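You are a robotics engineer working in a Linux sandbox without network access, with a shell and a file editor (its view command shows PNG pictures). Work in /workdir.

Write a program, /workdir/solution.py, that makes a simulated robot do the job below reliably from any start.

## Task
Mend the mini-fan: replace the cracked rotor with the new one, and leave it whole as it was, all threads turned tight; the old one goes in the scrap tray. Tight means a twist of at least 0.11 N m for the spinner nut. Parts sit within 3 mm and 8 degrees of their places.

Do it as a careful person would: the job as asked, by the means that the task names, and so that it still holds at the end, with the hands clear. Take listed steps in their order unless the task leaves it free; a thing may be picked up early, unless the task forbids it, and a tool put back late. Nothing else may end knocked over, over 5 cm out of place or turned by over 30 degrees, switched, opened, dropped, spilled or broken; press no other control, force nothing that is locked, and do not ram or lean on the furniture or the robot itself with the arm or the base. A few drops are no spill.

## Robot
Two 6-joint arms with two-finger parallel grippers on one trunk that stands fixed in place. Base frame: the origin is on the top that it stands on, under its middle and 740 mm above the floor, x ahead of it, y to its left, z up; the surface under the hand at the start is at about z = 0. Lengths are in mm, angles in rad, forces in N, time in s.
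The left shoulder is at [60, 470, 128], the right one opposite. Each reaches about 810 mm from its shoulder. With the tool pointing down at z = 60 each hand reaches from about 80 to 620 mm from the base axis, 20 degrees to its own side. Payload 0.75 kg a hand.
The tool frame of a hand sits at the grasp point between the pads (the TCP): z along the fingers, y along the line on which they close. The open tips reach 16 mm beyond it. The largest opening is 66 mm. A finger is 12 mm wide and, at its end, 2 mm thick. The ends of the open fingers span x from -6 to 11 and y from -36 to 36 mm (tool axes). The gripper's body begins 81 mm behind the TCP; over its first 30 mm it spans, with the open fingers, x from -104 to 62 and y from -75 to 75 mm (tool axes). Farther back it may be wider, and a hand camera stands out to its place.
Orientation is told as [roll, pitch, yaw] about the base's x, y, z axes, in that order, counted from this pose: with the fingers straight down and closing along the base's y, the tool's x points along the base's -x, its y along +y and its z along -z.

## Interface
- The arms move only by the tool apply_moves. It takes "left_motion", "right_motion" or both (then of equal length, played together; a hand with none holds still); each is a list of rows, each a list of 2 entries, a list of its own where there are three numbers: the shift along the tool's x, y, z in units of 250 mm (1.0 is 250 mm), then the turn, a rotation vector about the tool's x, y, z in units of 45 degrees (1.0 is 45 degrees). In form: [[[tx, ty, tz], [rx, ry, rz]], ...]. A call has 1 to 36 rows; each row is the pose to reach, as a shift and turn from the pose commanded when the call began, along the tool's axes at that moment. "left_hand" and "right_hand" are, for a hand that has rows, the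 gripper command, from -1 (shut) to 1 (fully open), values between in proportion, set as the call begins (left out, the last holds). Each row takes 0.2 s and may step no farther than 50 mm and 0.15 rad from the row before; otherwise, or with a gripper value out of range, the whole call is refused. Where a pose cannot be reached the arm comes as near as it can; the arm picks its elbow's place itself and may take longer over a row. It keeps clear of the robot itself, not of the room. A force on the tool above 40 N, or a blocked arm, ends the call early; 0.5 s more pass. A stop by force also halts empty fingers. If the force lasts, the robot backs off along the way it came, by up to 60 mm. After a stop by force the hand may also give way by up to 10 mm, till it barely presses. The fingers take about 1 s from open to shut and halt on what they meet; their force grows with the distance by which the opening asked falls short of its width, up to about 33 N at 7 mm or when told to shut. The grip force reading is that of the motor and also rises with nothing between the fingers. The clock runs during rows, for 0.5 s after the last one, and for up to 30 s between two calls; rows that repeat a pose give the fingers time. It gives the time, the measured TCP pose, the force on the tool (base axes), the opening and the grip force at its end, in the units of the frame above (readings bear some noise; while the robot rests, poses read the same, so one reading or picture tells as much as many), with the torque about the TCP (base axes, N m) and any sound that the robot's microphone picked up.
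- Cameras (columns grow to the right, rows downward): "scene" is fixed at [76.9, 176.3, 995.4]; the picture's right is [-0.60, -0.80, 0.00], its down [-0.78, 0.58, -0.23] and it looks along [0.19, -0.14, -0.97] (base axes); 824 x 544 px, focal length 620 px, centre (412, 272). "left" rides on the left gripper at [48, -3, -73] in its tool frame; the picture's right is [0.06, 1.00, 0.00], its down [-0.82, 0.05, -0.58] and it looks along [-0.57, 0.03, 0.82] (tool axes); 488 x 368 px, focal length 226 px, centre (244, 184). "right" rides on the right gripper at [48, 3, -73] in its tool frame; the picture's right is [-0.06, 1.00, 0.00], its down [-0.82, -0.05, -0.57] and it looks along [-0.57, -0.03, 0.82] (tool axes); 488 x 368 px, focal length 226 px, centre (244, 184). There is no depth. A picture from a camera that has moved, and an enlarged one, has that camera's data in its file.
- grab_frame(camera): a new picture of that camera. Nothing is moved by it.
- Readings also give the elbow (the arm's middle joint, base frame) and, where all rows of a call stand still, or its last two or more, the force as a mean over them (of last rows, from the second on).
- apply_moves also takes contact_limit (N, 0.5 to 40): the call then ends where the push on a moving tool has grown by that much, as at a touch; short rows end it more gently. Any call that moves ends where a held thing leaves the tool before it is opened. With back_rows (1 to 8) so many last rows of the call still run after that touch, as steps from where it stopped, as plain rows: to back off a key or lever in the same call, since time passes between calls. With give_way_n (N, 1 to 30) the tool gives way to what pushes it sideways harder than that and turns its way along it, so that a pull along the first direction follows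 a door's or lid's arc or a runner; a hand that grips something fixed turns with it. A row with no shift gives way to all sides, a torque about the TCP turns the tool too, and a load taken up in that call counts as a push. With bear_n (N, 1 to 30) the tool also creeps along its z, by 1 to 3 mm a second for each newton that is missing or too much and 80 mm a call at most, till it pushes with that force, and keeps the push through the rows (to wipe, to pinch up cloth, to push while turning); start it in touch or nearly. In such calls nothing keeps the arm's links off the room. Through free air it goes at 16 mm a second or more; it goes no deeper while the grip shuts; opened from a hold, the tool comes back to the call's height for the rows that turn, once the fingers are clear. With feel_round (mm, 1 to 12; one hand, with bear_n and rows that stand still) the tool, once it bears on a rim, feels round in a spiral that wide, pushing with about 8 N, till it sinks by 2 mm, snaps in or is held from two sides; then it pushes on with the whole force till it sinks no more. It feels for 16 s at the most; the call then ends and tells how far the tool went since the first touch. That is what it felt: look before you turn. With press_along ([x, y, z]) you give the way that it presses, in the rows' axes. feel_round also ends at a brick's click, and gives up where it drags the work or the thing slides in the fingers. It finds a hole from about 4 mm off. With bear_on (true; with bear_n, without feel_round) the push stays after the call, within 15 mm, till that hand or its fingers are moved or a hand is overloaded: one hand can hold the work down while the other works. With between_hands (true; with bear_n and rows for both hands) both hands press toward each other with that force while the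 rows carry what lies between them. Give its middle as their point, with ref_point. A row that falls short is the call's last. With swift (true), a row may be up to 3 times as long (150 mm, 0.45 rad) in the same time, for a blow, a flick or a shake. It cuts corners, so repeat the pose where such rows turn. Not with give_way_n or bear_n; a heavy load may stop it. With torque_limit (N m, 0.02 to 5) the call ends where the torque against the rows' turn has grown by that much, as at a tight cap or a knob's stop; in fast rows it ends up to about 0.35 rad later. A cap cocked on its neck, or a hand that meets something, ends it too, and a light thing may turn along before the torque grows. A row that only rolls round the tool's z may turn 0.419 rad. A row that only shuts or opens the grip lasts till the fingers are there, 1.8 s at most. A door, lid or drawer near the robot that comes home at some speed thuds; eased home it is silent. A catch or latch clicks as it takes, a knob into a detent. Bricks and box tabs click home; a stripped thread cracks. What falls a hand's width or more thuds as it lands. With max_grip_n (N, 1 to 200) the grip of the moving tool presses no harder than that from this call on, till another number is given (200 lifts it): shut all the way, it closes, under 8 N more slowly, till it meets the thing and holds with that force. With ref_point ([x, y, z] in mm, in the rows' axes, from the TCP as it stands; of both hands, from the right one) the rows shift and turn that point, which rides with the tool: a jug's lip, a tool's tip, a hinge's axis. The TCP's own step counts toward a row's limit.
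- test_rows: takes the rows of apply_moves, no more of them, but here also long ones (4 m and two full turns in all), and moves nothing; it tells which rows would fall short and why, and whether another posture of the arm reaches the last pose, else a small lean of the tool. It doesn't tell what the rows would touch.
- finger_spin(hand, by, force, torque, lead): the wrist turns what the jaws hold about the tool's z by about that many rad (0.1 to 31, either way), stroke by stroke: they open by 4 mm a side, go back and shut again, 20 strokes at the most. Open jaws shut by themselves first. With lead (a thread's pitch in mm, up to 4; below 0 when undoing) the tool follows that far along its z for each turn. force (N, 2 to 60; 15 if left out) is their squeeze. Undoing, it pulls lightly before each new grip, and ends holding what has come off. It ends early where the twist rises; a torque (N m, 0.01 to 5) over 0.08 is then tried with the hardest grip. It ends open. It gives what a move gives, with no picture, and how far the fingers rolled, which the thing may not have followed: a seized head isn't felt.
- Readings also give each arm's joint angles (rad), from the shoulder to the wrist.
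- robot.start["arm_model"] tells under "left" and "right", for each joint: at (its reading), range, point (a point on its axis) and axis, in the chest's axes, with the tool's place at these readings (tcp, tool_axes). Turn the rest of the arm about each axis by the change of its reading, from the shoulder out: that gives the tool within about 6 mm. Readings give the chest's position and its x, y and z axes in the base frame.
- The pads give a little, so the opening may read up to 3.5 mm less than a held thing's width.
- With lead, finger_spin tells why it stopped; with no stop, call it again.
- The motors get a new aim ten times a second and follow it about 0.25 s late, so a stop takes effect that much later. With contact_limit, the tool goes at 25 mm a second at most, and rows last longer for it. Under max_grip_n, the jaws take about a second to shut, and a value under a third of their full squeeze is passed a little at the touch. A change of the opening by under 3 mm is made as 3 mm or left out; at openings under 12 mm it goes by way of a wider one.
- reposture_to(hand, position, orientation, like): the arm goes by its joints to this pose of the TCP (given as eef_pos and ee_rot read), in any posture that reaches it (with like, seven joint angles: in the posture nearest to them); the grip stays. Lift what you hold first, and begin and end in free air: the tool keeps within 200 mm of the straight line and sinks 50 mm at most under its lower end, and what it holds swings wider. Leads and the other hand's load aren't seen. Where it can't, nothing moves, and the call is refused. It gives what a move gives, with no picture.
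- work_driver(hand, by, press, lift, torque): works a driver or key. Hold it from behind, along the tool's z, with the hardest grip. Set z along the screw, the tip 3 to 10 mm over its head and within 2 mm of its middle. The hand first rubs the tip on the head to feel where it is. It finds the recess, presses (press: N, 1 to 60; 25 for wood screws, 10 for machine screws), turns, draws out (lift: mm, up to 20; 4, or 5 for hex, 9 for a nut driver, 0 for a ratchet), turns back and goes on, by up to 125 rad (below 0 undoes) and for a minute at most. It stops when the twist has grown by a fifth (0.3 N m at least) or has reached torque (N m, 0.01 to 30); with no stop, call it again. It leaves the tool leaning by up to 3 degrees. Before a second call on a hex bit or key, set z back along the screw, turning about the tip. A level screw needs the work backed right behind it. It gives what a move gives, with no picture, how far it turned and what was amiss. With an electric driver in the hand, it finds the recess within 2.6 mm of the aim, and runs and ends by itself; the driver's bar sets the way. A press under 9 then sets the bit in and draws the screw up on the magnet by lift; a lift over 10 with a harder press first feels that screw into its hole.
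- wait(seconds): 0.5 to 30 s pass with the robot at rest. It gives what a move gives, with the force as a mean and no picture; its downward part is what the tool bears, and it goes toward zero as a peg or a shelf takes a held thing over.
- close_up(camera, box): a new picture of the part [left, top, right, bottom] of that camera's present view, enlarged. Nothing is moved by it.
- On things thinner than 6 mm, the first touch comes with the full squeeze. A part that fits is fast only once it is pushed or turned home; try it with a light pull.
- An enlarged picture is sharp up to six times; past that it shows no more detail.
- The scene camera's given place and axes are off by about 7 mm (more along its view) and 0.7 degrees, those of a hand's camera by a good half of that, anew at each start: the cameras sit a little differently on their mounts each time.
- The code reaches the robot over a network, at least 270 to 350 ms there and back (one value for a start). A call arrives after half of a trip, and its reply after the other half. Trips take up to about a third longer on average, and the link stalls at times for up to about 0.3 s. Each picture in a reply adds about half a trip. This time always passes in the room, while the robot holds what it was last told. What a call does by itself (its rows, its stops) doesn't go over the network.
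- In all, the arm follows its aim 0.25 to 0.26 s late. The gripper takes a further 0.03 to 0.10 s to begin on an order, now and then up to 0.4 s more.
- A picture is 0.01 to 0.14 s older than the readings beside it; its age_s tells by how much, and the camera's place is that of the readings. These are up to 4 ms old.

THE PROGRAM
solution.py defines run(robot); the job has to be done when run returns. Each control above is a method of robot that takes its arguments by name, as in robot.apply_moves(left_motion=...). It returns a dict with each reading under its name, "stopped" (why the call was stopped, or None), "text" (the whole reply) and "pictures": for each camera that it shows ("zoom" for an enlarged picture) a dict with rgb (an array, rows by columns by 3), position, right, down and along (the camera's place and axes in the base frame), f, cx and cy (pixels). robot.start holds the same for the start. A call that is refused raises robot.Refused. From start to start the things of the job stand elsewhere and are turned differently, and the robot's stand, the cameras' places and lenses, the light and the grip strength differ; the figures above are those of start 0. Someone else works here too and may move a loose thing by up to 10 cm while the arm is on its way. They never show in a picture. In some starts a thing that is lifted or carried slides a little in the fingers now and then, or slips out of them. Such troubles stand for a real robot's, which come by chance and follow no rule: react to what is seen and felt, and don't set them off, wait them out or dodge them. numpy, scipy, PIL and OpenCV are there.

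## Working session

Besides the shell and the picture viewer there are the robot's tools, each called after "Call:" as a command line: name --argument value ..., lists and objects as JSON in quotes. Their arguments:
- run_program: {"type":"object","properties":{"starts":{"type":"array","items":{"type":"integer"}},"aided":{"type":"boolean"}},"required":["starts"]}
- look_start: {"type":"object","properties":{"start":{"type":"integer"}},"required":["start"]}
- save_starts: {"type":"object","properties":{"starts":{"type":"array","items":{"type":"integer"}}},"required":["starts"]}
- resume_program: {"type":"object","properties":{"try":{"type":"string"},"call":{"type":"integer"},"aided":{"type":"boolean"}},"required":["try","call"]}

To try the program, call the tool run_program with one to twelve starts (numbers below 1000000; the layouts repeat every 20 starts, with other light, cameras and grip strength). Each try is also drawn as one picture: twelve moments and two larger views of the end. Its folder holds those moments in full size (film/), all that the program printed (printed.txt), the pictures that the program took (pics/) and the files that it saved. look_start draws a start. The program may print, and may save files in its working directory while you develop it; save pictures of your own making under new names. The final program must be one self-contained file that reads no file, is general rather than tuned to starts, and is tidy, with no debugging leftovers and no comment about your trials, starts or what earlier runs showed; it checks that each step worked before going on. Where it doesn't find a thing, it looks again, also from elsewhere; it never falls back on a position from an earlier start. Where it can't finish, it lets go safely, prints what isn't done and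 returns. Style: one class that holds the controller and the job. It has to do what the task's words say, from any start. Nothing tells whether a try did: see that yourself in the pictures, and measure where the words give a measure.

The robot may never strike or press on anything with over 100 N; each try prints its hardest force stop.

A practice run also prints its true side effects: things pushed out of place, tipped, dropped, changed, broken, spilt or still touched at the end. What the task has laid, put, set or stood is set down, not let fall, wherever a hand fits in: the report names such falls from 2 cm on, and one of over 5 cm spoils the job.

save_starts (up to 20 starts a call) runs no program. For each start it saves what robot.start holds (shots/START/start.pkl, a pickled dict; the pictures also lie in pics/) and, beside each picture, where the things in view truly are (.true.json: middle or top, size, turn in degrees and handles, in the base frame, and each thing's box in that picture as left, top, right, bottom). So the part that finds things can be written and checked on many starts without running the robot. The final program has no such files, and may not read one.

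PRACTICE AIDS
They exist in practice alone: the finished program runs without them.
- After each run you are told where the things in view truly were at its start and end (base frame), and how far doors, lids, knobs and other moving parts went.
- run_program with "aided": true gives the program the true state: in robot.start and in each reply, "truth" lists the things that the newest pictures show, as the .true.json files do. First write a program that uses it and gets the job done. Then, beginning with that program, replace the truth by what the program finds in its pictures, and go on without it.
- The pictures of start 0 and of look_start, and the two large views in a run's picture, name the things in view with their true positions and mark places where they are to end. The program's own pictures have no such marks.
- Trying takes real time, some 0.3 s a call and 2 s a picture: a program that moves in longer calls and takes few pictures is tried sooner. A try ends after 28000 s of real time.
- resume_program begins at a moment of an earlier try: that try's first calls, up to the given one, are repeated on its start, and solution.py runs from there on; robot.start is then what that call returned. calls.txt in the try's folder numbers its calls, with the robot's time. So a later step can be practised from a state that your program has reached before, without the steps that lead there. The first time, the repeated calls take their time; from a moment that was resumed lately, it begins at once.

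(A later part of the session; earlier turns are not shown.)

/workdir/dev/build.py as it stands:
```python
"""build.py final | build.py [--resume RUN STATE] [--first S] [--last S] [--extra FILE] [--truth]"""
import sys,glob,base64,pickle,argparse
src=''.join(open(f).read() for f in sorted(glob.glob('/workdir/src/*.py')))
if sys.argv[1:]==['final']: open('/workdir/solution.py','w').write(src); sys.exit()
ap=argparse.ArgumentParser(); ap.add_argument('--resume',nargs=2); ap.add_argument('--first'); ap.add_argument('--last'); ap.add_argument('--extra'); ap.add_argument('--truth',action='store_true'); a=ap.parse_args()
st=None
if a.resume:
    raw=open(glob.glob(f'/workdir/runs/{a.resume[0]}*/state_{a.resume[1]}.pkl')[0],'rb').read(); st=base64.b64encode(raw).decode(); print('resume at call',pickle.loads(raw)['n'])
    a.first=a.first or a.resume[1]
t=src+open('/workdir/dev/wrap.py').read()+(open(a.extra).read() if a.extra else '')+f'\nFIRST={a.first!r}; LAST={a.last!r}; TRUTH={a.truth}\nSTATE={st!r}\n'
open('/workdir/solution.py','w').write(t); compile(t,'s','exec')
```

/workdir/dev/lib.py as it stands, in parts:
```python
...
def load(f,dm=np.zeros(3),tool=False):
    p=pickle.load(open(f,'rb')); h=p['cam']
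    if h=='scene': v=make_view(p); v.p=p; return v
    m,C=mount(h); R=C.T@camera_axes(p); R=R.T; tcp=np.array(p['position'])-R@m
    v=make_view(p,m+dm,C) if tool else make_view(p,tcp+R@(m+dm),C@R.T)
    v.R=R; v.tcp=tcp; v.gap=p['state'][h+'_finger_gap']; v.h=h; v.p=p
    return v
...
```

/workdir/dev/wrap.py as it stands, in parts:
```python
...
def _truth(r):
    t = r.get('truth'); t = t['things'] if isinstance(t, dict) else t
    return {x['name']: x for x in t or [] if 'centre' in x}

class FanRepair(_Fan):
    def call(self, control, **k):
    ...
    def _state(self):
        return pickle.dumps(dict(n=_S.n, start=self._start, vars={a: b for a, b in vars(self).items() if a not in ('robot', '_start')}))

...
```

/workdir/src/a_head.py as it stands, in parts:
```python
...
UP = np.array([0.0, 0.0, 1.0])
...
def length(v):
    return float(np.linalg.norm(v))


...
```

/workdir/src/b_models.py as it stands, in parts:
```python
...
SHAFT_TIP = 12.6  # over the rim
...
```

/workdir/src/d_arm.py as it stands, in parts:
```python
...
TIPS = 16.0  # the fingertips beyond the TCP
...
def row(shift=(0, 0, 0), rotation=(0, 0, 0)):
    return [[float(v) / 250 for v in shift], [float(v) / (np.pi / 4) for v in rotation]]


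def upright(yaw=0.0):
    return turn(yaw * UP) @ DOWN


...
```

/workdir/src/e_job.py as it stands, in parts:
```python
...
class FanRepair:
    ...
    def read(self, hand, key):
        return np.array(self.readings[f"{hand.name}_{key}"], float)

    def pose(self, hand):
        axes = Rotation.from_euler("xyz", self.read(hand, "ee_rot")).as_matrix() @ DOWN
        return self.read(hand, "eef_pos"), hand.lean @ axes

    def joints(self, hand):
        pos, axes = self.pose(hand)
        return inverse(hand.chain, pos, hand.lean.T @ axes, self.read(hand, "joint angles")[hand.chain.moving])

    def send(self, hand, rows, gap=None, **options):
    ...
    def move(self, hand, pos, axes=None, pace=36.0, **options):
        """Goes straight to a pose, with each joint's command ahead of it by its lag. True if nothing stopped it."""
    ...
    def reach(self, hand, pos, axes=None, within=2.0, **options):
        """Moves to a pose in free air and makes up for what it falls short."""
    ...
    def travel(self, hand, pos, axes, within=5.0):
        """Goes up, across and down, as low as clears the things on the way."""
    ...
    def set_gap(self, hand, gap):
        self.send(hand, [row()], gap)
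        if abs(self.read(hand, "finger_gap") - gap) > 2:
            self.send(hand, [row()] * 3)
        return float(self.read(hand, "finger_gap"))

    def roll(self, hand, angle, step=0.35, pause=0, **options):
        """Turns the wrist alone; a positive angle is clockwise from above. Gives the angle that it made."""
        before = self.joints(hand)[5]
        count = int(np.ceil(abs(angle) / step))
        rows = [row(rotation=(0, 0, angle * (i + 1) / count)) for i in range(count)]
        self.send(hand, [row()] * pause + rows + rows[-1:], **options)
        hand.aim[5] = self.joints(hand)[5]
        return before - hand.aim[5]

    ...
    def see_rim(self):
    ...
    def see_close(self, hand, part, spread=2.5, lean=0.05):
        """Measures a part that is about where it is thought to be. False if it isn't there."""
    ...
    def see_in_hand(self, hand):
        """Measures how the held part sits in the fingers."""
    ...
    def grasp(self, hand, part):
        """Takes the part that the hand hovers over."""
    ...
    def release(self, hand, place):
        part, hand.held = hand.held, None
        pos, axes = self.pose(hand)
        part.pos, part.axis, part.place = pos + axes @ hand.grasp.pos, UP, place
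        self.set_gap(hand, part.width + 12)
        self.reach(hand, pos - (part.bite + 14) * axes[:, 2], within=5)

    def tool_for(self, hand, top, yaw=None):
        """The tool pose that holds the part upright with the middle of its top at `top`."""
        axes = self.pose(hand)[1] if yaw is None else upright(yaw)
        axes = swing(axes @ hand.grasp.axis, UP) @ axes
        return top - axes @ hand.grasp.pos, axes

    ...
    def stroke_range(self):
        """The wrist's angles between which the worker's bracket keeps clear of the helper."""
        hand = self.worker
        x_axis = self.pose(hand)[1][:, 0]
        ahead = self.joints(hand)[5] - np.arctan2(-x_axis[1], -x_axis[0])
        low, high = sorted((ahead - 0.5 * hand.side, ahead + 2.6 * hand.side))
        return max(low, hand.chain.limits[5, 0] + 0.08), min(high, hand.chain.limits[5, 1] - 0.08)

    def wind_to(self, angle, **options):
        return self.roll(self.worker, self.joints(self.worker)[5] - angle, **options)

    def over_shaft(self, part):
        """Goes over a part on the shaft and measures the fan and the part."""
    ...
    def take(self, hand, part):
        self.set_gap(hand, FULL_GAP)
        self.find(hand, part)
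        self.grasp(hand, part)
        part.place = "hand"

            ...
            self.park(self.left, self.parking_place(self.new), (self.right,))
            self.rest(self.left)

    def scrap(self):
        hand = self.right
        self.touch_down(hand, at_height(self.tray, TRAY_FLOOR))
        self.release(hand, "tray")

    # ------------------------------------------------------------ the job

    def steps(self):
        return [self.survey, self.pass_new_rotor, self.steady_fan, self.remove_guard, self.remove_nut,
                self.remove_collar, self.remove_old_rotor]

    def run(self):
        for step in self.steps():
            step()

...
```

```bash
cd /workdir && cp -r src /workdir/dev/src_017 && python3 - <<'E'
import re
p='src/e_job.py'; s=open(p).read()
s=s.replace('''        self.send(hand, [row()], gap)
        if abs(self.read(hand, "finger_gap") - gap) > 2:
            self.send(hand, [row()] * 3)
''','''        self.send(hand, [row()], gap)
        if abs(self.read(hand, "finger_gap") - gap) > 3 and self.read(hand, "grasp_force") < 20:
            self.send(hand, [row()] * 3)
''')
s=s.replace('''    def roll(self, hand, angle, step=0.35, pause=0, **options):
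        """Turns the wrist alone; a positive angle is clockwise from above. Gives the angle that it made."""
        before = self.joints(hand)[5]
        count = int(np.ceil(abs(angle) / step))
        rows = [row(rotation=(0, 0, angle * (i + 1) / count)) for i in range(count)]
        self.send(hand, [row()] * pause + rows + rows[-1:], **options)
''','''    def roll(self, hand, angle, step=0.415, gap=None, **options):
        """Turns the wrist alone; a positive angle is clockwise from above. Gives the angle that it made."""
        before = self.joints(hand)[5]
        count = int(np.clip(np.ceil(abs(angle) / step), 1, 35))
        rows = [row(rotation=(0, 0, angle * i / count)) for i in range(1 if gap is None else 0, count + 1)]
        self.send(hand, rows, gap, **options)
''')
s=s.replace('''    # ------------------------------------------------------------ the job
''','''    # ------------------------------------------------------------ putting it together

    def held_top(self, hand):
        pos, axes = self.pose(hand)
        return pos + axes @ hand.grasp.pos

    def line_up(self, entry):
        """Holds the part on the fan's axis, just over the height of its top at which it meets the fan."""
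        hand = self.worker
        self.travel(hand, *self.tool_for(hand, self.fan.pos + (entry + 12) * UP, 0.0))
        self.see_in_hand(hand)
        self.see_rim()
        for clear in (6, 4, 3, 3, 3):
            self.move(hand, *self.tool_for(hand, self.fan.pos + (entry + clear) * UP), pace=4)
            if clear == 6:
                self.see_rim()
            if length((self.held_top(hand) - self.fan.pos)[:2]) < 0.9:
                break

    def lower_to(self, height, force):
        """Lowers the held part along the fan's axis till its top is at that height or it meets that force."""
        hand = self.worker
        self.move(hand, *self.tool_for(hand, self.fan.pos + height * UP), pace=4, contact_limit=force)
        return self.held_top(hand)[2] - self.fan.pos[2]

    def feel_for_shaft(self):
        hand = self.worker
        self.send(hand, [row()] * 2, bear_n=8, feel_round=4)
        hand.aim = self.joints(hand)
        return self.held_top(hand)[2] - self.fan.pos[2]

    def slide_on(self, part):
        hand = self.worker
        self.take(hand, part)
        entry = SHAFT_TIP + part.height
        self.line_up(entry)
        height = self.lower_to(part.seat - 10, 9)
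        if height > entry - 4:
            height = self.feel_for_shaft()
        if height > entry - 4:
            raise RuntimeError(f"the {part.name} didn't go on to the shaft")
        if height > part.seat + 1.5:
            self.lower_to(part.seat - 10, 12)
        self.release(hand, "fan")
        if abs(self.over_shaft(part)) > 1.5:
            raise RuntimeError(f"the {part.name} isn't seated")

    def fit_new_rotor(self):
        self.slide_on(self.new)

    def fit_collar(self):
        self.slide_on(self.collar)

    # ------------------------------------------------------------ the job
''')
s=s.replace("self.remove_collar, self.remove_old_rotor]","self.remove_collar, self.remove_old_rotor, self.fit_new_rotor, self.fit_collar]")
open(p,'w').write(s)
E
cat > dev/x1.py <<'E'

def extra(job):
    hand, nut = job.worker, job.nut
    job.take(hand, nut)
    job.line_up(SHAFT_TIP + nut.height)
    print('height', job.lower_to(nut.seat - 4, 8))
    job.see_rim(); job.see_in_hand(hand); print('nut over rim', nut.pos - job.fan.pos)
    open('state_x1.pkl', 'wb').write(job._state())
E
python3 dev/build.py --resume 017 end --first fit_new_rotor --extra dev/x1.py --truth
```

```text
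resume at call 187
```

Call:
resume_program --try "017_start0" --call 187 --aided true

```text
start 0: the program ran to its end; ended at 471 s after 81 calls; force stops 0; side effects: fan body is still touched; fan nut is still touched; picture: runs/018_start0/film.png
truly, at the start (base frame, mm): new rotor middle [308.0, 278.0, 20.0], turned 173.0 degrees; brass collar middle [355.0, 90.0, 92.0], turned -90.0 degrees; spinner nut middle [355.0, 90.0, 104.0], turned -90.0 degrees; fan guard middle [355.0, 90.0, 110.0], turned -90.0 degrees; cracked rotor middle [358.0, 90.0, 76.0], turned -90.0 degrees; scrap tray top [355.0, -175.0, 12.0], turned -90.0 degrees; mini-fan middle [355.0, 90.0, 57.0], turned -90.0 degrees; scrap tray middle [355.0, -175.0, 22.0], turned -90.0 degrees; brown project board middle [355.0, 80.0, 11.0], turned -90.0 degrees; leaflet middle [615.0, 80.0, 133.0], turned -90.0 degrees
truly, at the end (base frame, mm): new rotor middle [355.0, 85.0, 76.0], turned 172.0 degrees; brass collar middle [356.0, 88.0, 92.0], turned -91.0 degrees; spinner nut middle [356.0, 88.0, 110.0], turned -156.0 degrees; fan guard middle [113.0, 259.0, 21.0], turned -90.0 degrees; cracked rotor middle [127.0, -32.0, 12.0], turned -93.0 degrees; scrap tray top [356.0, -174.0, 12.0], turned -90.0 degrees; mini-fan middle [356.0, 88.0, 57.0], turned -90.0 degrees; brown project board middle [356.0, 81.0, 11.0], turned -90.0 degrees; scrap tray middle [356.0, -174.0, 22.0], turned -90.0 degrees; leaflet middle [615.0, 80.0, 133.0], turned -90.0 degrees
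127,-32,12]y-93t0 mini-fan[356,89,57]y-90t0
     fit#256 NUT s=0.99/92 pos=[236.1 193.8  20. ] d=[ 0.2 -0.1  0.1] ax=[-0.3 -0.2] tool=[-0.2  0.5 20.3] lean=[-0.2 -0.1]
257 l move<grasp<take p=[235.1 193.7  27.3] e=[-1.  -0.1  0.8] q6=1.03 F=[ 0.1 -0.9  1.4] Mz=-0.01 gap=43.9   
258 l set_gap<grasp<take p=[235.2 193.3  26.2] q6=1.02 F=[ 0.1 -2.   3.5] Mz=-0.02 gap=28.9   
259 l move<reach<travel p=[234.3 195.  136.8] e=[-0.9  1.7  0.1] q6=1.01 F=[-0.5 -0.2 -3. ] Mz=-0.01 gap=28.9   
260 l move<reach<travel p=[355.3  89.7 133.2] e=[-1.2 -1.2 -3.1] q6=0.90 F=[-3.2  4.7 -2.2] Mz=-0.01 gap=28.9   
     truth new[355,85,76]y172t0 collar[356,89,92]y-91t0 nut[355,88,123]y-156t1 guard[113,259,21]y-90t0 cra[127,-32,12]y-93t0 mini-fan[356,89,57]y-90t0
     fit#261 NUT s=0.95/77 pos=[356.   89.5 127.1] d=[-0.2 -0.3  0.1] ax=[0.6 0. ] tool=[-1.  0.  6.] lean=[0.2 0.4]
     truth new[355,85,76]y172t0 collar[356,89,92]y-91t0 nut[355,88,123]y-156t1 guard[113,259,21]y-90t0 cra[127,-32,12]y-93t0 mini-fan[356,89,57]y-90t0
     fit#262 RIM s=0.98/155 pos=[357.4  90.7  91.7] d=[ 0.  -0.2  0.1] ax=[ 0. -0.] tool=[-2.8  1.1 41.5] lean=[0.7 0.3]
263 l move<line_up<extra p=[358.6  89.7 132.8] e=[ 2.  -1.2  2.4] q6=0.90 F=[ 3.3 -4.8  0.3] Mz=0.01 gap=28.9   
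     truth new[355,85,76]y172t0 collar[356,89,92]y-91t0 nut[358,88,123]y-156t0 guard[113,259,21]y-90t0 cra[127,-32,12]y-93t0 mini-fan[356,89,57]y-90t0
     fit#264 RIM s=0.99/151 pos=[357.5  90.7  91.5] d=[ 0.1  0.  -0.2] ax=[-0. -0.] tool=[ 1.   1.  40.8] lean=[-0.1  0.2]
265 l move<line_up<extra p=[356.4  90.8 126.1] e=[-0.3 -0.1 -2.1] q6=0.90 F=[ 4.  -4.6  0.3] Mz=0.01 gap=28.9   
266 l move<lower_to<extra p=[356.6  90.2 119.9] e=[-0.1 -0.7  9.7] q6=0.91 F=[-0.1 -0.3 -0.6] Mz=0.0 gap=28.9 {'contact_limit': 8} stopped in row 6 (left hand): the force on the tool changed by as much as was asked; the commanded pose now li 
height 22.25577122106644
     truth new[355,85,76]y172t0 collar[356,88,92]y-91t0 nut[356,88,110]y-156t0 guard[113,259,21]y-90t0 cra[127,-32,12]y-93t0 mini-fan[356,88,57]y-90t0
     fit#267 RIM s=0.99/146 pos=[357.5  90.3  91.3] d=[-0.  -0.4 -0.2] ax=[-0.1  0. ] tool=[-1.1 -0.1 28.4] lean=[0.4 0.4]
     truth new[355,85,76]y172t0 collar[356,88,92]y-91t0 nut[356,88,110]y-156t0 guard[113,259,21]y-90t0 cra[127,-32,12]y-93t0 mini-fan[356,88,57]y-90t0
     fit#268 NUT s=0.96/79 pos=[357.4  90.2 113.9] d=[0.1 0.3 0.1] ax=[ 0.1 -0. ] tool=[-0.9 -0.   5.9] lean=[0.3 0.4]
nut over rim [-0.  -0.  22.6]
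calls 268 t 470.2
```

```bash
cd /workdir; grep -v '  truth' runs/018_start0/printed.txt | cut -c1-250 | head -105
```

```text
==== fit_new_rotor from call 187 t=340.9
188 l set_gap<take<slide_on p=[127.6 -28.2  51.6] q6=1.43 F=[-0.6  0.8 -2.6] Mz=0.01 gap=65.7   
189 l move<reach<travel p=[127.2 -28.3 133.2] e=[-0.4 -0.1  0.8] q6=1.42 F=[-0.9 -0.7 -1.9] Mz=-0.03 gap=65.7   
190 l move<reach<travel p=[305.9 279.1 134.9] e=[ 1.1 -1.8  2.5] q6=0.65 F=[ 2.5 -2.5  0.8] Mz=-0.01 gap=65.7   
191 l move<reach<travel p=[304.7 280.9  96.8] e=[-0.1  0.  -1.2] q6=0.67 F=[0.4 0.5 1.9] Mz=-0.03 gap=65.7   
     fit#192 HUB s=0.79/167 pos=[309.3 283.8  31.6] d=[ 0.4  0.1 -0.4] ax=[1.6 1.5] tool=[-5.   3.1 65. ] lean=[-1.3  1.5]
     fit#192 HUB s=0.32/67 pos=[289.5 249.9  32.9] d=[-0.9 -0.2  0.9] ax=[ 1.8 -1.9] tool=[ 14.8 -30.8  63.8] lean=[-1.5 -1.9]
193 l move<reach<travel p=[310.9 283.5  57.1] e=[-0.6 -0.9 -0.5] q6=0.61 F=[ 0.4 -0.2  1.1] Mz=-0.02 gap=65.7   
     fit#194 HUB s=0.83/177 pos=[309.6 284.   31. ] d=[ 0.4  0.3 -0.6] ax=[0.5 0.2] tool=[ 0.3  1.5 25.8] lean=[ 1.4 -1.3]
195 l set_gap<grasp<take p=[310.6 283.8  55.5] q6=0.61 F=[ 0.2 -0.6  1.3] Mz=-0.01 gap=51.7   
196 l move<reach<travel p=[311.6 284.1  51.3] e=[ 0.3 -0.  -0.7] q6=0.65 F=[ 0.4 -0.8  1.7] Mz=0.0 gap=51.7   
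     fit#197 HUB s=0.82/174 pos=[309.6 284.3  31. ] d=[-0.   0.3 -0. ] ax=[0.4 0.1] tool=[ 1.4  0.3 19.9] lean=[ 0.2 -0.2]
198 l move<grasp<take p=[311.4 284.2  39.7] e=[ 0.2 -0.1  0.2] q6=0.66 F=[0.8 0.  1.6] Mz=0.03 gap=51.7   
199 l set_gap<grasp<take p=[310.8 284.6  38.2] q6=0.66 F=[-0.3 -0.4  5.2] Mz=0.0 gap=36.5   
200 l move<reach<travel p=[307.6 286.1 148.9] e=[-3.2  1.5  0. ] q6=0.65 F=[ 0.1 -0.2 -3.5] Mz=-0.02 gap=36.5   
201 l move<reach<travel p=[356.3  91.4 145.3] e=[-1.  -1.  -2.3] q6=0.91 F=[-3.5  4.4 -1.6] Mz=-0.03 gap=36.5   
     fit#202 HUB s=0.87/149 pos=[355.1  91.3 137.4] d=[-0.  -0.1 -0.7] ax=[-0.1  0. ] tool=[0.8 0.  7.5] lean=[0.5 0.3]
     fit#203 RIM s=0.48/79 pos=[356.1  92.   91.5] d=[-0.1 -0.4 -0.3] ax=[ 0.2 -0.3] tool=[-0.4  0.6 53.6] lean=[ 0.2 -0.1]
204 l move<line_up<slide_on p=[357.3  91.  140.8] e=[-0.1 -0.9 -1.1] q6=0.90 F=[-3.6  4.4 -1. ] Mz=0.0 gap=36.5   
     fit#205 RIM s=0.55/89 pos=[356.3  91.8  91.8] d=[0.1 0.1 0.3] ax=[-0.1  0.1] tool=[ 0.3  0.5 48.8] lean=[0.7 0.7]
206 l move<line_up<slide_on p=[357.   91.3 140. ] e=[-0.4 -0.7 -0.3] q6=0.90 F=[ 3.9 -4.2  1.4] Mz=0.02 gap=36.5   
207 l move<lower_to<slide_on p=[357.2  92.2  93.6] e=[-0.2  0.2  9.3] q6=0.90 F=[-1.1  1.4  0.5] Mz=-0.03 gap=36.5 {'contact_limit': 9} stopped in row 20 (left hand): the force on the tool changed by as much as was asked; the commanded pose now l 
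208 l set_gap<release<slide_on p=[356.9  93.1  97.6] q6=0.90 F=[-2.3  2.7  0. ] Mz=0.0 gap=50.4   
209 l move<reach<release p=[357.6  92.5 116.1] e=[0.3 0.4 1. ] q6=0.90 F=[-0.4 -0.3 -2.7] Mz=0.03 gap=50.4   
210 l set_gap<over_shaft<slide_on p=[357.8  92.4 116.6] q6=0.90 F=[ 0.2  0.7 -2. ] Mz=0.03 gap=50.4   
211 l move<reach<travel p=[357.6  92.7 135.6] e=[ 1.4  0.8 -0.8] q6=0.91 F=[ 0.8 -0.5 -1.4] Mz=-0.03 gap=50.4   
     fit#212 RIM s=0.98/166 pos=[356.3  91.6  91.7] d=[ 0.1 -0.3 -0.1] ax=[-0.2  0.1] tool=[ 1.6 -1.2 44.1] lean=[0.4 0.3]
     fit#213 HUB s=0.91/193 pos=[356.   91.9  86.4] d=[-0.2  0.2  0.1] ax=[ 0.2 -0. ] tool=[ 1.8 -0.9 49.6] lean=[0.2 0.3]
==== fit_collar from call 213 t=379.0
214 l set_gap<take<slide_on p=[357.9  92.2 136.8] q6=0.91 F=[ 1.5 -1.3 -1.1] Mz=-0.07 gap=65.9   
215 l move<reach<travel p=[185.2 160.3 136.5] e=[ 1.2 -0.4  4.2] q6=1.20 F=[ 2.9 -4.   0.2] Mz=-0.01 gap=65.9   
216 l move<reach<travel p=[184.1 161.4  70.6] e=[ 0.1  0.7 -1.2] q6=1.19 F=[ 0.7 -0.1  1.3] Mz=0.02 gap=65.9   
     fit#217 COLLAR s=0.83/97 pos=[181.5 160.    6.4] d=[-0.5  0.3  0.6] ax=[-2.2 -0.7] tool=[ 2.5 -1.5 63.9] lean=[ 2.3 -0.5]
218 l move<reach<travel p=[183.7 160.6  31.4] e=[ 1.7  0.9 -1. ] q6=1.26 F=[ 0.  -1.   1.9] Mz=0.0 gap=65.9   
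219 l move<reach<travel p=[180.3 160.7  33. ] e=[-1.7  1.   0.6] q6=1.27 F=[ 1.9 -3.3 -2.4] Mz=0.03 gap=65.9   
220 l move<reach<travel p=[181.6 159.5  30.9] e=[-0.4 -0.2 -1.5] q6=1.26 F=[-0.2  0.4  0.1] Mz=-0.03 gap=65.9   
     fit#221 COLLAR s=1.00/120 pos=[182.  160.1   6.3] d=[ 0.5  0.1 -0. ] ax=[-0.6 -0.4] tool=[ 0.5  0.5 24.5] lean=[-1.5  0.2]
222 l set_gap<grasp<take p=[182.3 160.2  30.2] q6=1.26 F=[-1.7  1.1  0.9] Mz=-0.04 gap=40.1   
223 l move<reach<travel p=[183.6 161.3  26.6] e=[ 0.3  1.3 -0.8] q6=1.22 F=[-0.7  0.9  2. ] Mz=0.03 gap=40.1   
224 l move<reach<travel p=[183.8 160.6  26.4] e=[ 0.5  0.6 -1. ] q6=1.22 F=[-0.6  2.2 -0.3] Mz=0.04 gap=40.1   
     fit#225 COLLAR s=1.00/119 pos=[181.7 160.2   6.1] d=[-0.3  0.  -0.2] ax=[-0.5 -0.4] tool=[ 2.  -0.1 20.1] lean=[-0.1  0.2]
226 l move<grasp<take p=[183.6 159.4  17.1] e=[ 0.5 -0.7  1. ] q6=1.22 F=[ 0.1 -1.   2.1] Mz=0.01 gap=40.1   
227 l set_gap<grasp<take p=[183.  159.   16.8] q6=1.21 F=[ 1.4 -1.7  7.6] Mz=-0.01 gap=24.9   
228 l move<reach<travel p=[181.4 160.3 133.8] e=[-1.6  1.3 -0.5] q6=1.20 F=[-1.3  0.6 -3.3] Mz=0.02 gap=24.9   
229 l move<reach<travel p=[357.   91.5 132.4] e=[-0.6 -0.2 -2.6] q6=0.91 F=[-2.5  2.5 -0.5] Mz=0.05 gap=24.9   
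     fit#230 COLLAR s=0.98/99 pos=[355.7  91.1 121.6] d=[ 0.2 -0.4 -0.1] ax=[0.4 0. ] tool=[ 0.8  0.  10.6] lean=[0.3 0.1]
     fit#231 RIM s=0.99/148 pos=[356.2  91.3  91.5] d=[-0.  -0.4 -0.2] ax=[0.1 0. ] tool=[ 0.1  0.2 40.6] lean=[0.5 0.1]
232 l move<line_up<slide_on p=[359.2  91.2 129.3] e=[ 1.8 -0.5  0.4] q6=0.91 F=[ 1.  -0.9  0.8] Mz=0.03 gap=24.9   
     fit#233 RIM s=1.00/146 pos=[356.1  91.5  91.8] d=[-0.1  0.2  0.2] ax=[0. 0.] tool=[ 2.8  0.5 37.4] lean=[ 0.1 -0.2]
234 l move<line_up<slide_on p=[358.3  92.8 126.4] e=[ 1.   0.9 -0.7] q6=0.91 F=[ 1.2 -1.   0.8] Mz=-0.02 gap=24.9   
235 l move<line_up<slide_on p=[358.1  92.7 126.2] e=[0.8 0.8 0.1] q6=0.91 F=[-1.2  2.4 -1. ] Mz=-0.04 gap=24.9   
236 l move<line_up<slide_on p=[358.1  92.5 126.1] e=[ 0.8  0.6 -0. ] q6=0.91 F=[-1.4  3.6 -0.9] Mz=0.04 gap=24.9   
237 l move<line_up<slide_on p=[358.1  92.3 126.1] e=[ 0.8  0.4 -0. ] q6=0.91 F=[-1.9  1.5 -1.6] Mz=-0.04 gap=24.9   
238 l move<lower_to<slide_on p=[358.4  91.9 124.8] e=[ 1.1 -0.  29.7] q6=0.91 F=[-3.9  3.3 -1.9] Mz=-0.01 gap=24.9 {'contact_limit': 9} stopped in row 7 (left hand): the force on the tool changed by as much as was asked; the commanded pose now li 
239 l feel_for_shaft<slide_on<fit_collar p=[359.7  91.3 102.9] q6=0.92 F=[1.  3.6 6.3] Mz=-0.01 gap=24.9 {'bear_n': 8, 'feel_round': 4}  {'the left tool went since the first touch': [1.4, 0.7, -1.7]}
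240 l set_gap<release<slide_on p=[359.5  91.1 103. ] q6=0.92 F=[ 1.3 -1.5 -0.3] Mz=-0.03 gap=37.8   
241 l move<reach<release p=[354.7  91.1 115.3] e=[-4.8 -0.3 -7.6] q6=0.92 F=[ 1.  -2.1 -0.7] Mz=-0.04 gap=37.8   
242 l move<reach<release p=[355.5  89.7 119. ] e=[-4.  -1.7 -3.9] q6=0.92 F=[-4.7  3.8 -0.2] Mz=0.01 gap=37.8   
243 l move<reach<release p=[357.8  90.2 123.1] e=[-1.7 -1.2  0.2] q6=0.91 F=[-4.3  3.5 -2. ] Mz=0.01 gap=37.8   
244 l set_gap<over_shaft<slide_on p=[357.9  90.2 123.1] q6=0.91 F=[-0.1 -0.7 -0.1] Mz=0.01 gap=40.9   
245 l move<reach<travel p=[355.5  90.9 135.3] e=[-0.6 -0.6 -1.1] q6=0.91 F=[ 3.3 -4.6  0.1] Mz=0.02 gap=40.9   
     fit#246 RIM s=0.97/162 pos=[357.4  90.9  91.6] d=[ 1.3 -0.6 -0.2] ax=[-0.1 -0. ] tool=[-2.5  0.3 43.6] lean=[ 0.7 -0.1]
     fit#247 COLLAR s=0.91/108 pos=[357.2  90.7  94.2] d=[-0.1 -0.2  0.1] ax=[-0.2 -0.1] tool=[-2.3  0.  41.1] lean=[ 1.  -0.2]
248 l set_gap<take<extra p=[355.7  91.  135. ] q6=0.91 F=[ 0.8 -1.8 -0.7] Mz=-0.02 gap=65.7   
249 l move<reach<travel p=[238.4 192.1 135.9] e=[ 2.3 -0.4  3.7] q6=1.02 F=[ 1.9 -3.2  0.1] Mz=-0.01 gap=65.7   
250 l move<reach<travel p=[236.5 192.1  90.6] e=[ 0.4 -0.4 -0.6] q6=1.02 F=[ 0.6 -0.3  2. ] Mz=-0.01 gap=65.7   
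     fit#251 NUT s=0.97/86 pos=[235.8 193.7  21.1] d=[ 0.7  0.1 -4. ] ax=[-0.9  0. ] tool=[ 1.5  1.8 69.2] lean=[ 0.5 -0.2]
252 l move<reach<travel p=[236.3 193.7  47.6] e=[0.9 0.  0.5] q6=1.04 F=[ 0.7 -1.   1.7] Mz=0.01 gap=65.7   
     fit#253 NUT s=0.99/92 pos=[236.  193.8  19.9] d=[ 0.2  0.2 -1.2] ax=[-0.3 -0.2] tool=[ 0.6  0.2 27.5] lean=[-0.7 -0. ]
254 l set_gap<grasp<take p=[236.  193.9  46.8] q6=1.04 F=[-0.5  0.6  0.9] Mz=-0.02 gap=43.9   
255 l move<reach<travel p=[235.7 193.6  40.3] e=[-0.2 -0.2 -0.6] q6=1.03 F=[-0.1 -1.3  1.5] Mz=-0.01 gap=43.9   
     fit#256 NUT s=0.99/92 pos=[236.1 193.8  20. ] d=[ 0.2 -0.1  0.1] ax=[-0.3 -0.2] tool=[-0.2  0.5 20.3] lean=[-0.2 -0.1]
257 l move<grasp<take p=[235.1 193.7  27.3] e=[-1.  -0.1  0.8] q6=1.03 F=[ 0.1 -0.9  1.4] Mz=-0.01 gap=43.9   
258 l set_gap<grasp<take p=[235.2 193.3  26.2] q6=1.02 F=[ 0.1 -2.   3.5] Mz=-0.02 gap=28.9   
259 l move<reach<travel p=[234.3 195.  136.8] e=[-0.9  1.7  0.1] q6=1.01 F=[-0.5 -0.2 -3. ] Mz=-0.01 gap=28.9   
260 l move<reach<travel p=[355.3  89.7 133.2] e=[-1.2 -1.2 -3.1] q6=0.90 F=[-3.2  4.7 -2.2] Mz=-0.01 gap=28.9   
     fit#261 NUT s=0.95/77 pos=[356.   89.5 127.1] d=[-0.2 -0.3  0.1] ax=[0.6 0. ] tool=[-1.  0.  6.] lean=[0.2 0.4]
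     fit#262 RIM s=0.98/155 pos=[357.4  90.7  91.7] d=[ 0.  -0.2  0.1] ax=[ 0. -0.] tool=[-2.8  1.1 41.5] lean=[0.7 0.3]
263 l move<line_up<extra p=[358.6  89.7 132.8] e=[ 2.  -1.2  2.4] q6=0.90 F=[ 3.3 -4.8  0.3] Mz=0.01 gap=28.9   
     fit#264 RIM s=0.99/151 pos=[357.5  90.7  91.5] d=[ 0.1  0.  -0.2] ax=[-0. -0.] tool=[ 1.   1.  40.8] lean=[-0.1  0.2]
265 l move<line_up<extra p=[356.4  90.8 126.1] e=[-0.3 -0.1 -2.1] q6=0.90 F=[ 4.  -4.6  0.3] Mz=0.01 gap=28.9   
266 l move<lower_to<extra p=[356.6  90.2 119.9] e=[-0.1 -0.7  9.7] q6=0.91 F=[-0.1 -0.3 -0.6] Mz=0.0 gap=28.9 {'contact_limit': 8} stopped in row 6 (left hand): the force on the tool changed by as much as was asked; the commanded pose now li 
height 22.25577122106644
     fit#267 RIM s=0.99/146 pos=[357.5  90.3  91.3] d=[-0.  -0.4 -0.2] ax=[-0.1  0. ] tool=[-1.1 -0.1 28.4] lean=[0.4 0.4]
     fit#268 NUT s=0.96/79 pos=[357.4  90.2 113.9] d=[0.1 0.3 0.1] ax=[ 0.1 -0. ] tool=[-0.9 -0.   5.9] lean=[0.3 0.4]
nut over rim [-0.  -0.  22.6]
calls 268 t 470.2
```

```bash
cd /workdir && python3 - <<'E'
import pickle,numpy as np
D=pickle.load(open('runs/018_start0/dbg.pkl','rb'))
for n,c,k,r in D['log']:
    if n in (268,): print(r['truth'])
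    if n in (238,239,266): print(r['text'].split('chest axes')[1], r['t'])
    if n in (237,238,239,240): print(n,r['t'],r['left_joint angles'],r['left_moment'])
E
ls runs/018_start0; head -3 runs/018_start0/calls.txt
```

```text
237 412.6 [0.908, 0.468, 0.0, 1.248, -0.01, 1.447, 0.908] [-0.03, 0.01, -0.04]
: [[1.0, 0.0, 0.0001], [0.0, 1.0, 0.0], [-0.0001, 0.0, 1.0]]
stopped in row 7 (left hand): the force on the tool changed by as much as was asked; the commanded pose now lies on the row's line, as far along as the tool got 414.8
238 414.8 [0.908, 0.469, 0.0, 1.248, -0.01, 1.443, 0.908] [-0.06, -0.06, -0.01]
: [[1.0, 0.0, 0.0001], [0.0, 1.0, 0.0], [-0.0001, 0.0, 1.0]] 433.7
239 433.7 [0.909, 0.476, 0.0, 1.311, -0.017, 1.358, 0.918] [-0.15, -0.08, -0.01]
240 435.7 [0.909, 0.476, 0.0, 1.311, -0.017, 1.358, 0.918] [0.16, 0.05, -0.03]
: [[1.0, 0.0, 0.0001], [0.0, 1.0, 0.0], [-0.0001, 0.0, 1.0]]
stopped in row 6 (left hand): the force on the tool changed by as much as was asked; the commanded pose now lies on the row's line, as far along as the tool got 470.2
[{'name': 'new rotor', 'centre': [355.0, 85.0, 76.0], 'size': [126.0, 121.0, 24.0], 'yaw': 172.0, 'tilt': 0, 'foot_top_z': [64.0, 88.0]}, {'name': 'brass collar', 'centre': [356.0, 88.0, 92.0], 'size': [26.0, 26.0, 8.0], 'yaw': -91.0, 'tilt': 0, 'foot_top_z': [88.0, 96.0]}, {'name': 'spinner nut', 'centre': [356.0, 88.0, 110.0], 'size': [30.0, 30.0, 16.0], 'yaw': -156.0, 'tilt': 0, 'foot_top_z': [102.0, 118.0]}, {'name': 'fan guard', 'centre': [113.0, 259.0, 21.0], 'size': [154.0, 154.0, 42.0], 'yaw': -90.0, 'tilt': 0, 'foot_top_z': [0.0, 42.0]}, {'name': 'cracked rotor', 'centre': [127.0, -32.0, 12.0], 'size': [126.0, 121.0, 24.0], 'yaw': -93.0, 'tilt': 0, 'foot_top_z': [0.0, 24.0]}, {'name': 'scrap tray', 'top': [356.0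, -174.0, 12.0], 'size': [174.0, 174.0], 'yaw': -90.0}, {'name': 'mini-fan', 'centre': [356.0, 88.0, 57.0], 'size': [183.0, 154.0, 98.0], 'yaw': -90.0, 'tilt': 0, 'foot_top_z': [8.0, 106.0]}, {'name': 'brown project board', 'centre': [356.0, 81.0, 11.0], 'size': [760.0, 290.0, 22.0], 'yaw': -90.0, 'tilt': 0, 'foot_top_z': [0.0, 22.0]}, {'name': 'scrap tray', 'centre': [356.0, -174.0, 22.0], 'size': [180.0, 180.0, 28.0], 'yaw': -90.0, 'tilt': 0, 'foot_top_z': [8.0, 36.0]}, {'name': 'leaflet', 'centre': [615.0, 80.0, 133.0], 'size': [420.0, 193.0, 265.0], 'yaw': -90.0, 'tilt': 0, 'foot_top_z': [0.0, 265.0]}]
calls.txt
dbg.pkl
film
film.png
pics
printed.txt
solution.py
state_end.pkl
state_fit_collar.pkl
state_fit_new_rotor.pkl
state_x1.pkl
1 2.9 s apply_moves
2 3.2 s close_up
3 7.5 s apply_moves
```

```bash
cd /workdir && cat > dev/x2.py <<'E'

def extra(job):
    hand, nut = job.worker, job.nut
    low, high = job.stroke_range(); print('range', low, high)
    def height(tag):
        job.see_rim(); nut.pos, nut.axis = job.fan.pos + (job.h) * UP, UP
        ok = job.see_close(hand, nut, 2.5, 0.03); job.h = nut.pos[2] - job.fan.pos[2]
        print(tag, ok, 'nut over rim', nut.pos - job.fan.pos, np.degrees(nut.axis[:2]))
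    job.h = 22.6
    def stroke(**o):
        hand.held = None
        job.wind_to(high, gap=nut.width + 8)
        hand.held = nut
        return job.wind_to(low, gap=0, **o)
    job.wind_to(high, bear_n=4)
    turned = job.wind_to(low, bear_n=4)
    for k in range(2): turned += stroke(bear_n=4)
    height(f'turned {turned:.2f}')
    for k in range(3): turned += stroke(torque_limit=0.15)
    height(f'turned {turned:.2f}')
    hand.held = None; job.set_gap(hand, 44); job.wind_to(0.9); nut.place = 'fan'
    def regrip():
        pos, axes = job.pose(hand)
        job.reach(hand, nut.pos + (TIPS - 11) * UP, upright(), within=1.5, pace=5)
    regrip(); height('regripped')
    for k in range(14):
        a = stroke(torque_limit=0.15); turned += a
        if job.readings['stopped']: break
        if k % 3 == 2: height(f'turned {turned:.2f}')
    height(f'turned {turned:.2f}')
    open('state_x2.pkl', 'wb').write(job._state())
    def still():
        r = job.send(hand, [row()] * 4); print('      still q6', r['left_joint angles'][6], 'M', r['left_moment'], 'helper M', r['right_moment'], r.get('heard'))
    still()
    if job.joints(hand)[5] < low + 1.3:
        hand.held = None; job.wind_to(high, gap=nut.width + 8); job.set_gap(hand, 0); hand.held = nut; still()
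    for k in range(24):
        job.roll(hand, 0.05, step=0.05); r = job.readings; print('      q6', r['left_joint angles'][6], 'M', r['left_moment'], 'helper M', r['right_moment'], r.get('heard'))
        if k % 4 == 3: height('step')
        if r.get('heard'): break
E
python3 dev/build.py --resume 018 x1 --first none --extra dev/x2.py --truth
```

```text
resume at call 268
```

Call:
resume_program --try "018_start0" --call 268 --aided true

```text
start 0: the program ran to its end; ended at 473 s after 1 calls; force stops 0; side effects: fan body is still touched; fan nut is still touched; picture: runs/019_start0/film.png
truly, at the start (base frame, mm): new rotor middle [308.0, 278.0, 20.0], turned 173.0 degrees; brass collar middle [355.0, 90.0, 92.0], turned -90.0 degrees; spinner nut middle [355.0, 90.0, 104.0], turned -90.0 degrees; fan guard middle [355.0, 90.0, 110.0], turned -90.0 degrees; cracked rotor middle [358.0, 90.0, 76.0], turned -90.0 degrees; scrap tray top [355.0, -175.0, 12.0], turned -90.0 degrees; mini-fan middle [355.0, 90.0, 57.0], turned -90.0 degrees; scrap tray middle [355.0, -175.0, 22.0], turned -90.0 degrees; brown project board middle [355.0, 80.0, 11.0], turned -90.0 degrees; leaflet middle [615.0, 80.0, 133.0], turned -90.0 degrees
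truly, at the end (base frame, mm): new rotor middle [351.0, 89.0, 79.0], turned 174.0 degrees; brass collar middle [351.0, 93.0, 95.0], turned -90.0 degrees; spinner nut middle [351.0, 94.0, 113.0], turned -163.0 degrees; fan guard middle [113.0, 259.0, 21.0], turned -90.0 degrees; cracked rotor middle [127.0, -32.0, 12.0], turned -93.0 degrees; scrap tray top [356.0, -174.0, 12.0], turned -90.0 degrees; mini-fan middle [353.0, 92.0, 60.0], turned -89.0 degrees; brown project board middle [356.0, 81.0, 11.0], turned -90.0 degrees; scrap tray middle [356.0, -174.0, 22.0], turned -90.0 degrees; leaflet middle [615.0, 80.0, 133.0], turned -90.0 degrees
range 0.4143355553408795 2.97433
269 l roll<wind_to<extra p=[358.   78.2 124.3] q6=2.92 F=[ 2.6 -3.9  2.7] Mz=0.05 gap=0.0 {'bear_n': 4} stopped in row 5 (left hand): the held thing left the tool; the commanded pose is now the measured one 
Traceback (most recent call last):
  File "solution.py", line 1059, in _dev
    if 'extra' in globals(): extra(job)
                             ~~~~~^^^^^
  File "solution.py", line 1081, in extra
    job.wind_to(high, bear_n=4)
    ~~~~~~~~~~~^^^^^^^^^^^^^^^^
  File "solution.py", line 847, in wind_to
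    return self.roll(self.worker, self.joints(self.worker)[5] - angle, **options)
           ~~~~~~~~~^^^^^^^^^^^^^^^^^^^^^^^^^^^^^^^^^^^^^^^^^^^^^^^^^^^^^^^^^^^^^
  File "solution.py", line 513, in roll
    self.send(hand, rows, gap, **options)
    ~~~~~~~~~^^^^^^^^^^^^^^^^^^^^^^^^^^^^
  File "solution.py", line 441, in send
    raise RuntimeError(f"the {part.name} left the fingers")
RuntimeError: the nut left the fingers
calls 269 t 473.2
```

```bash
cd /workdir; python3 - <<'E'
import pickle,numpy as np
D=pickle.load(open('runs/019_start0/dbg.pkl','rb'))
for n,c,k,r in D['log']: print(k); print(r['text'])
D=pickle.load(open('runs/018_start0/dbg.pkl','rb'))
for n,c,k,r in D['log']:
    if n==266: print(r['text'])
E
ls runs/019_start0/film
```

```text
{'bear_n': 4, 'left_motion': [[[0.0, 0.0, 0.0], [0.0, 0.0, -0.5268764565991945]], [[0.0, 0.0, 0.0], [0.0, 0.0, -1.053752913198389]], [[0.0, 0.0, 0.0], [0.0, 0.0, -1.5806293697975833]], [[0.0, 0.0, 0.0], [0.0, 0.0, -2.107505826396778]], [[0.0, 0.0, 0.0], [0.0, 0.0, -2.634382282995972]]]}
t: 473.2
left_eef_pos: [358.0, 78.2, 124.3]
left_ee_rot: [-0.014, 0.03, 1.993]
left_ft_force: [2.6, -3.9, 2.7]
left_moment: [0.11, 0.08, 0.05]
left_finger_gap: 0.0
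left_grasp_force: 23.5
left_joint angles: [0.923, 0.471, 0.0, 1.248, -0.007, 1.389, 2.916]
left_elbow: [174.0, 319.0, 368.0]
right_eef_pos: [370.0, -2.9, 99.6]
right_ee_rot: [-0.037, -1.033, 1.618]
right_ft_force: [-0.5, -2.2, 1.1]
right_moment: [-0.03, 0.26, 0.21]
right_finger_gap: 21.5
right_grasp_force: 33.0
right_joint angles: [0.761, 0.443, 0.0, 1.735, 1.436, 0.681, -1.92]
right_elbow: [191.8, -344.0, 373.0]
left joints allow a turn about the tool's z of: [5.934, 0.0]
chest position: [0.0, -0.1, 128.1]
chest axes: [[1.0, 0.0, 0.0], [0.0, 1.0, 0.0], [0.0, 0.0, 1.0]]
stopped in row 5 (left hand): the held thing left the tool; the commanded pose is now the measured one
t: 470.2
left_eef_pos: [356.6, 90.2, 119.9]
left_ee_rot: [0.026, 0.003, -0.009]
left_ft_force: [-0.1, -0.3, -0.6]
left_moment: [-0.24, -0.05, 0.0]
left_finger_gap: 28.9
left_grasp_force: 33.2
left_joint angles: [0.913, 0.475, 0.0, 1.257, -0.012, 1.433, 0.906]
left_elbow: [176.1, 319.9, 368.0]
right_eef_pos: [371.4, -6.3, 93.9]
right_ee_rot: [-0.021, -1.018, 1.6]
right_ft_force: [-1.8, -4.4, 3.9]
right_moment: [-0.18, -0.13, -0.11]
right_finger_gap: 21.5
right_grasp_force: 32.9
right_joint angles: [0.756, 0.449, 0.0, 1.738, 1.421, 0.679, -1.906]
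right_elbow: [194.0, -344.0, 372.1]
left joints allow a turn about the tool's z of: [3.84, -2.094]
chest position: [0.0, -0.1, 128.1]
chest axes: [[1.0, 0.0, 0.0001], [0.0, 1.0, 0.0], [-0.0001, 0.0, 1.0]]
stopped in row 6 (left hand): the force on the tool changed by as much as was asked; the commanded pose now lies on the row's line, as far along as the tool got
00_340s.png
01_357s.png
02_357s.png
03_377s.png
04_377s.png
05_398s.png
06_398s.png
07_434s.png
08_434s.png
09_457s.png
10_457s.png
11_473s.png
```

View /workdir/runs/019_start0/film.png

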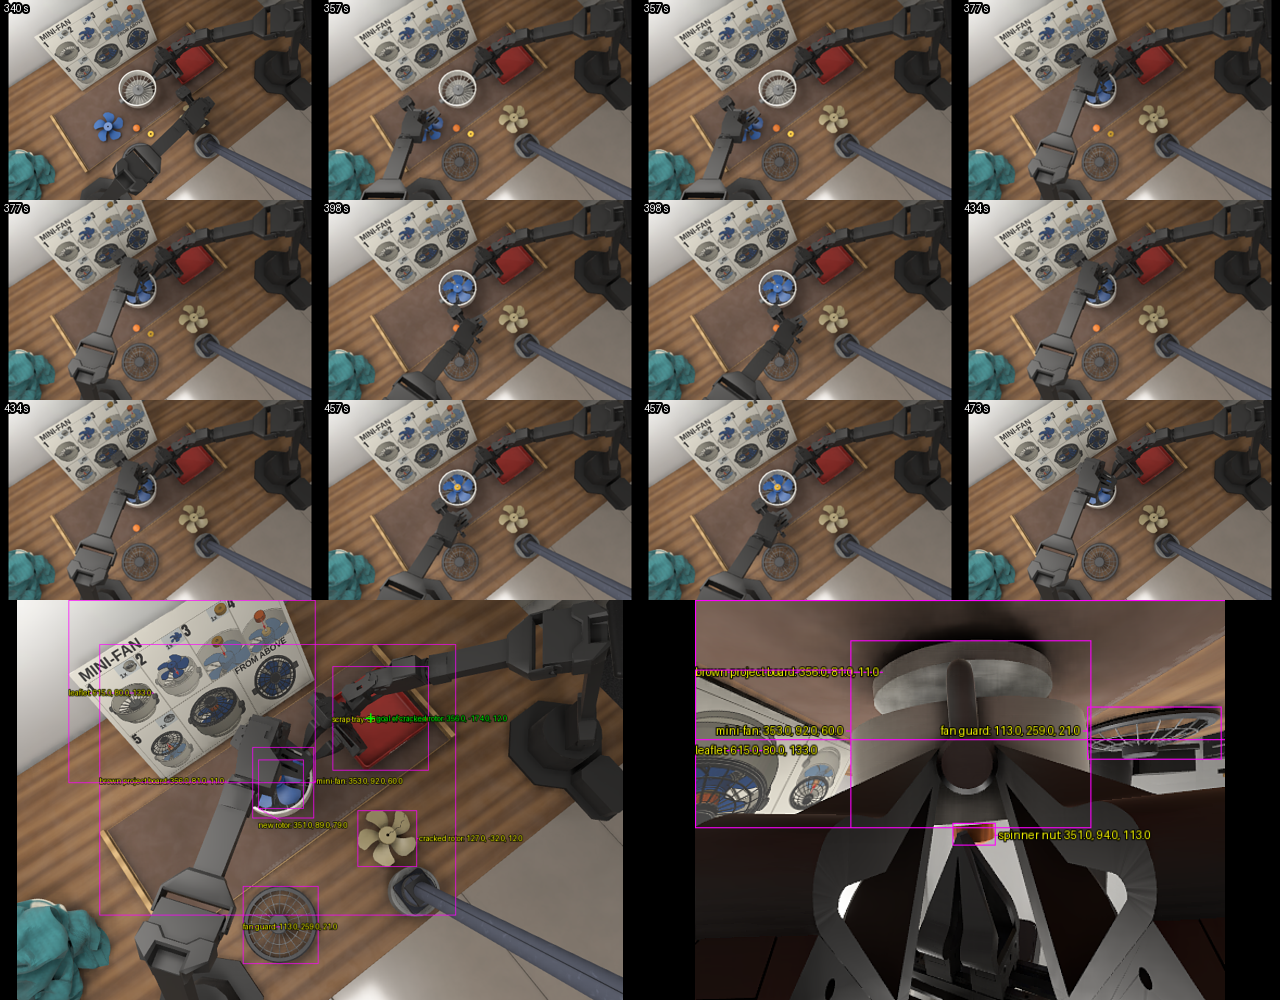

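```bash
cd /workdir && cat > dev/x3.py <<'E'

def extra(job):
    hand, nut = job.worker, job.nut
    low, high = job.stroke_range(); print('range', low, high)
    def tr():
        r = job.call('close_up', camera='left', box=[150,150,350,300]); T = _truth(r); r = job.readings
        print('      M', r['left_moment'], 'helper M', r['right_moment'], r['right_eef_pos'], r.get('heard'))
    for a in (-0.1, -0.1, -0.2, 0.2, 0.2, 0.2, 0.2, -0.2, -0.2, -0.2, -0.2, -0.3):
        job.roll(hand, a, step=0.1, torque_limit=0.3); tr()
E
python3 dev/build.py --resume 018 x1 --first none --extra dev/x3.py --truth
```

```text
resume at call 268
```

Call:
resume_program --try "018_start0" --call 268 --aided true

```text
start 0: the program ran to its end; ended at 490 s after 24 calls; force stops 0; side effects: fan body is still touched; fan nut is still touched; picture: runs/020_start0/film.png
truly, at the start (base frame, mm): new rotor middle [308.0, 278.0, 20.0], turned 173.0 degrees; brass collar middle [355.0, 90.0, 92.0], turned -90.0 degrees; spinner nut middle [355.0, 90.0, 104.0], turned -90.0 degrees; fan guard middle [355.0, 90.0, 110.0], turned -90.0 degrees; cracked rotor middle [358.0, 90.0, 76.0], turned -90.0 degrees; scrap tray top [355.0, -175.0, 12.0], turned -90.0 degrees; mini-fan middle [355.0, 90.0, 57.0], turned -90.0 degrees; scrap tray middle [355.0, -175.0, 22.0], turned -90.0 degrees; brown project board middle [355.0, 80.0, 11.0], turned -90.0 degrees; leaflet middle [615.0, 80.0, 133.0], turned -90.0 degrees
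truly, at the end (base frame, mm): new rotor middle [354.0, 87.0, 76.0], turned 173.0 degrees; brass collar middle [355.0, 90.0, 92.0], turned -91.0 degrees; spinner nut middle [355.0, 90.0, 112.0], turned -117.0 degrees; fan guard middle [113.0, 259.0, 21.0], turned -90.0 degrees; cracked rotor middle [127.0, -32.0, 12.0], turned -93.0 degrees; scrap tray top [356.0, -174.0, 12.0], turned -90.0 degrees; mini-fan middle [355.0, 89.0, 57.0], turned -90.0 degrees; brown project board middle [356.0, 81.0, 11.0], turned -90.0 degrees; scrap tray middle [356.0, -174.0, 22.0], turned -90.0 degrees; leaflet middle [615.0, 80.0, 133.0], turned -90.0 degrees
9,57]y-90t0
      M [-0.03, 0.07, -0.02] helper M [0.12, -0.07, 0.01] [370.4, -5.3, 94.2] None
279 l roll<extra p=[355.8  91.  122.8] q6=0.71 F=[-1.1 -1.8  1.5] Mz=0.01 gap=28.9 {'torque_limit': 0.3}  
     truth new[354,86,76]y172t0 collar[354,89,92]y-91t0 nut[355,89,113]y-168t0 guard[113,259,21]y-90t0 cra[127,-32,12]y-93t0 mini-fan[354,89,57]y-90t0
      M [0.06, 0.04, 0.01] helper M [0.14, -0.06, 0.01] [370.4, -5.4, 94.2] None
281 l roll<extra p=[356.   91.1 122.7] q6=0.51 F=[ 0.8 -2.8  1.8] Mz=0.02 gap=28.9 {'torque_limit': 0.3}  
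     truth new[354,86,76]y172t0 collar[354,89,92]y-91t0 nut[356,89,113]y-180t0 guard[113,259,21]y-90t0 cra[127,-32,12]y-93t0 mini-fan[354,89,57]y-90t0
      M [0.08, 0.02, 0.02] helper M [0.12, -0.06, 0.06] [370.5, -5.4, 94.8] None
283 l roll<extra p=[355.9  91.2 122.6] q6=0.69 F=[-2.4  0.4  0.6] Mz=-0.04 gap=28.9 {'torque_limit': 0.3}  
     truth new[354,86,76]y172t0 collar[354,89,92]y-91t0 nut[355,89,113]y-169t0 guard[113,259,21]y-90t0 cra[127,-32,12]y-93t0 mini-fan[354,89,57]y-90t0
      M [-0.03, -0.06, -0.04] helper M [-0.16, -0.08, -0.02] [370.4, -5.6, 95.0] None
285 l roll<extra p=[356.2  91.1 122.6] q6=0.90 F=[-1.5  0.9  0. ] Mz=0.01 gap=28.9 {'torque_limit': 0.3}  
     truth new[354,86,76]y172t0 collar[354,89,92]y-91t0 nut[356,89,113]y-157t1 guard[113,259,21]y-90t0 cra[127,-32,12]y-93t0 mini-fan[354,89,57]y-90t0
      M [-0.09, -0.06, 0.01] helper M [0.11, -0.03, -0.02] [370.5, -4.9, 96.7] None
287 l roll<extra p=[356.1  91.2 122.6] q6=1.10 F=[-2.5  0.8  2.8] Mz=-0.03 gap=28.9 {'torque_limit': 0.3}  
     truth new[354,86,76]y172t0 collar[354,89,92]y-91t0 nut[356,90,113]y-146t0 guard[113,259,21]y-90t0 cra[127,-32,12]y-93t0 mini-fan[354,89,57]y-90t0
      M [-0.04, -0.03, -0.03] helper M [0.24, 0.06, -0.07] [370.5, -4.8, 97.6] None
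289 l roll<extra p=[356.2  91.1 122.6] q6=1.30 F=[ 0.3 -3.   3.6] Mz=-0.03 gap=28.9 {'torque_limit': 0.3}  
     truth new[354,86,76]y172t0 collar[354,89,92]y-91t0 nut[356,90,113]y-134t0 guard[113,259,21]y-90t0 cra[127,-32,12]y-93t0 mini-fan[355,89,57]y-90t0
      M [0.09, 0.14, -0.03] helper M [0.21, 0.12, 0.02] [370.5, -4.8, 98.0] None
291 l roll<extra p=[356.   91.3 122.4] q6=1.59 F=[-0.3 -2.4  2.5] Mz=-0.02 gap=28.9 {'torque_limit': 0.3}  
     truth new[354,87,76]y173t1 collar[355,90,92]y-91t1 nut[355,90,112]y-117t1 guard[113,259,21]y-90t0 cra[127,-32,12]y-93t0 mini-fan[355,89,57]y-90t1
      M [0.12, 0.1, -0.02] helper M [0.13, 0.05, 0.13] [370.8, -5.5, 97.5] None
calls 292 t 489.9
```

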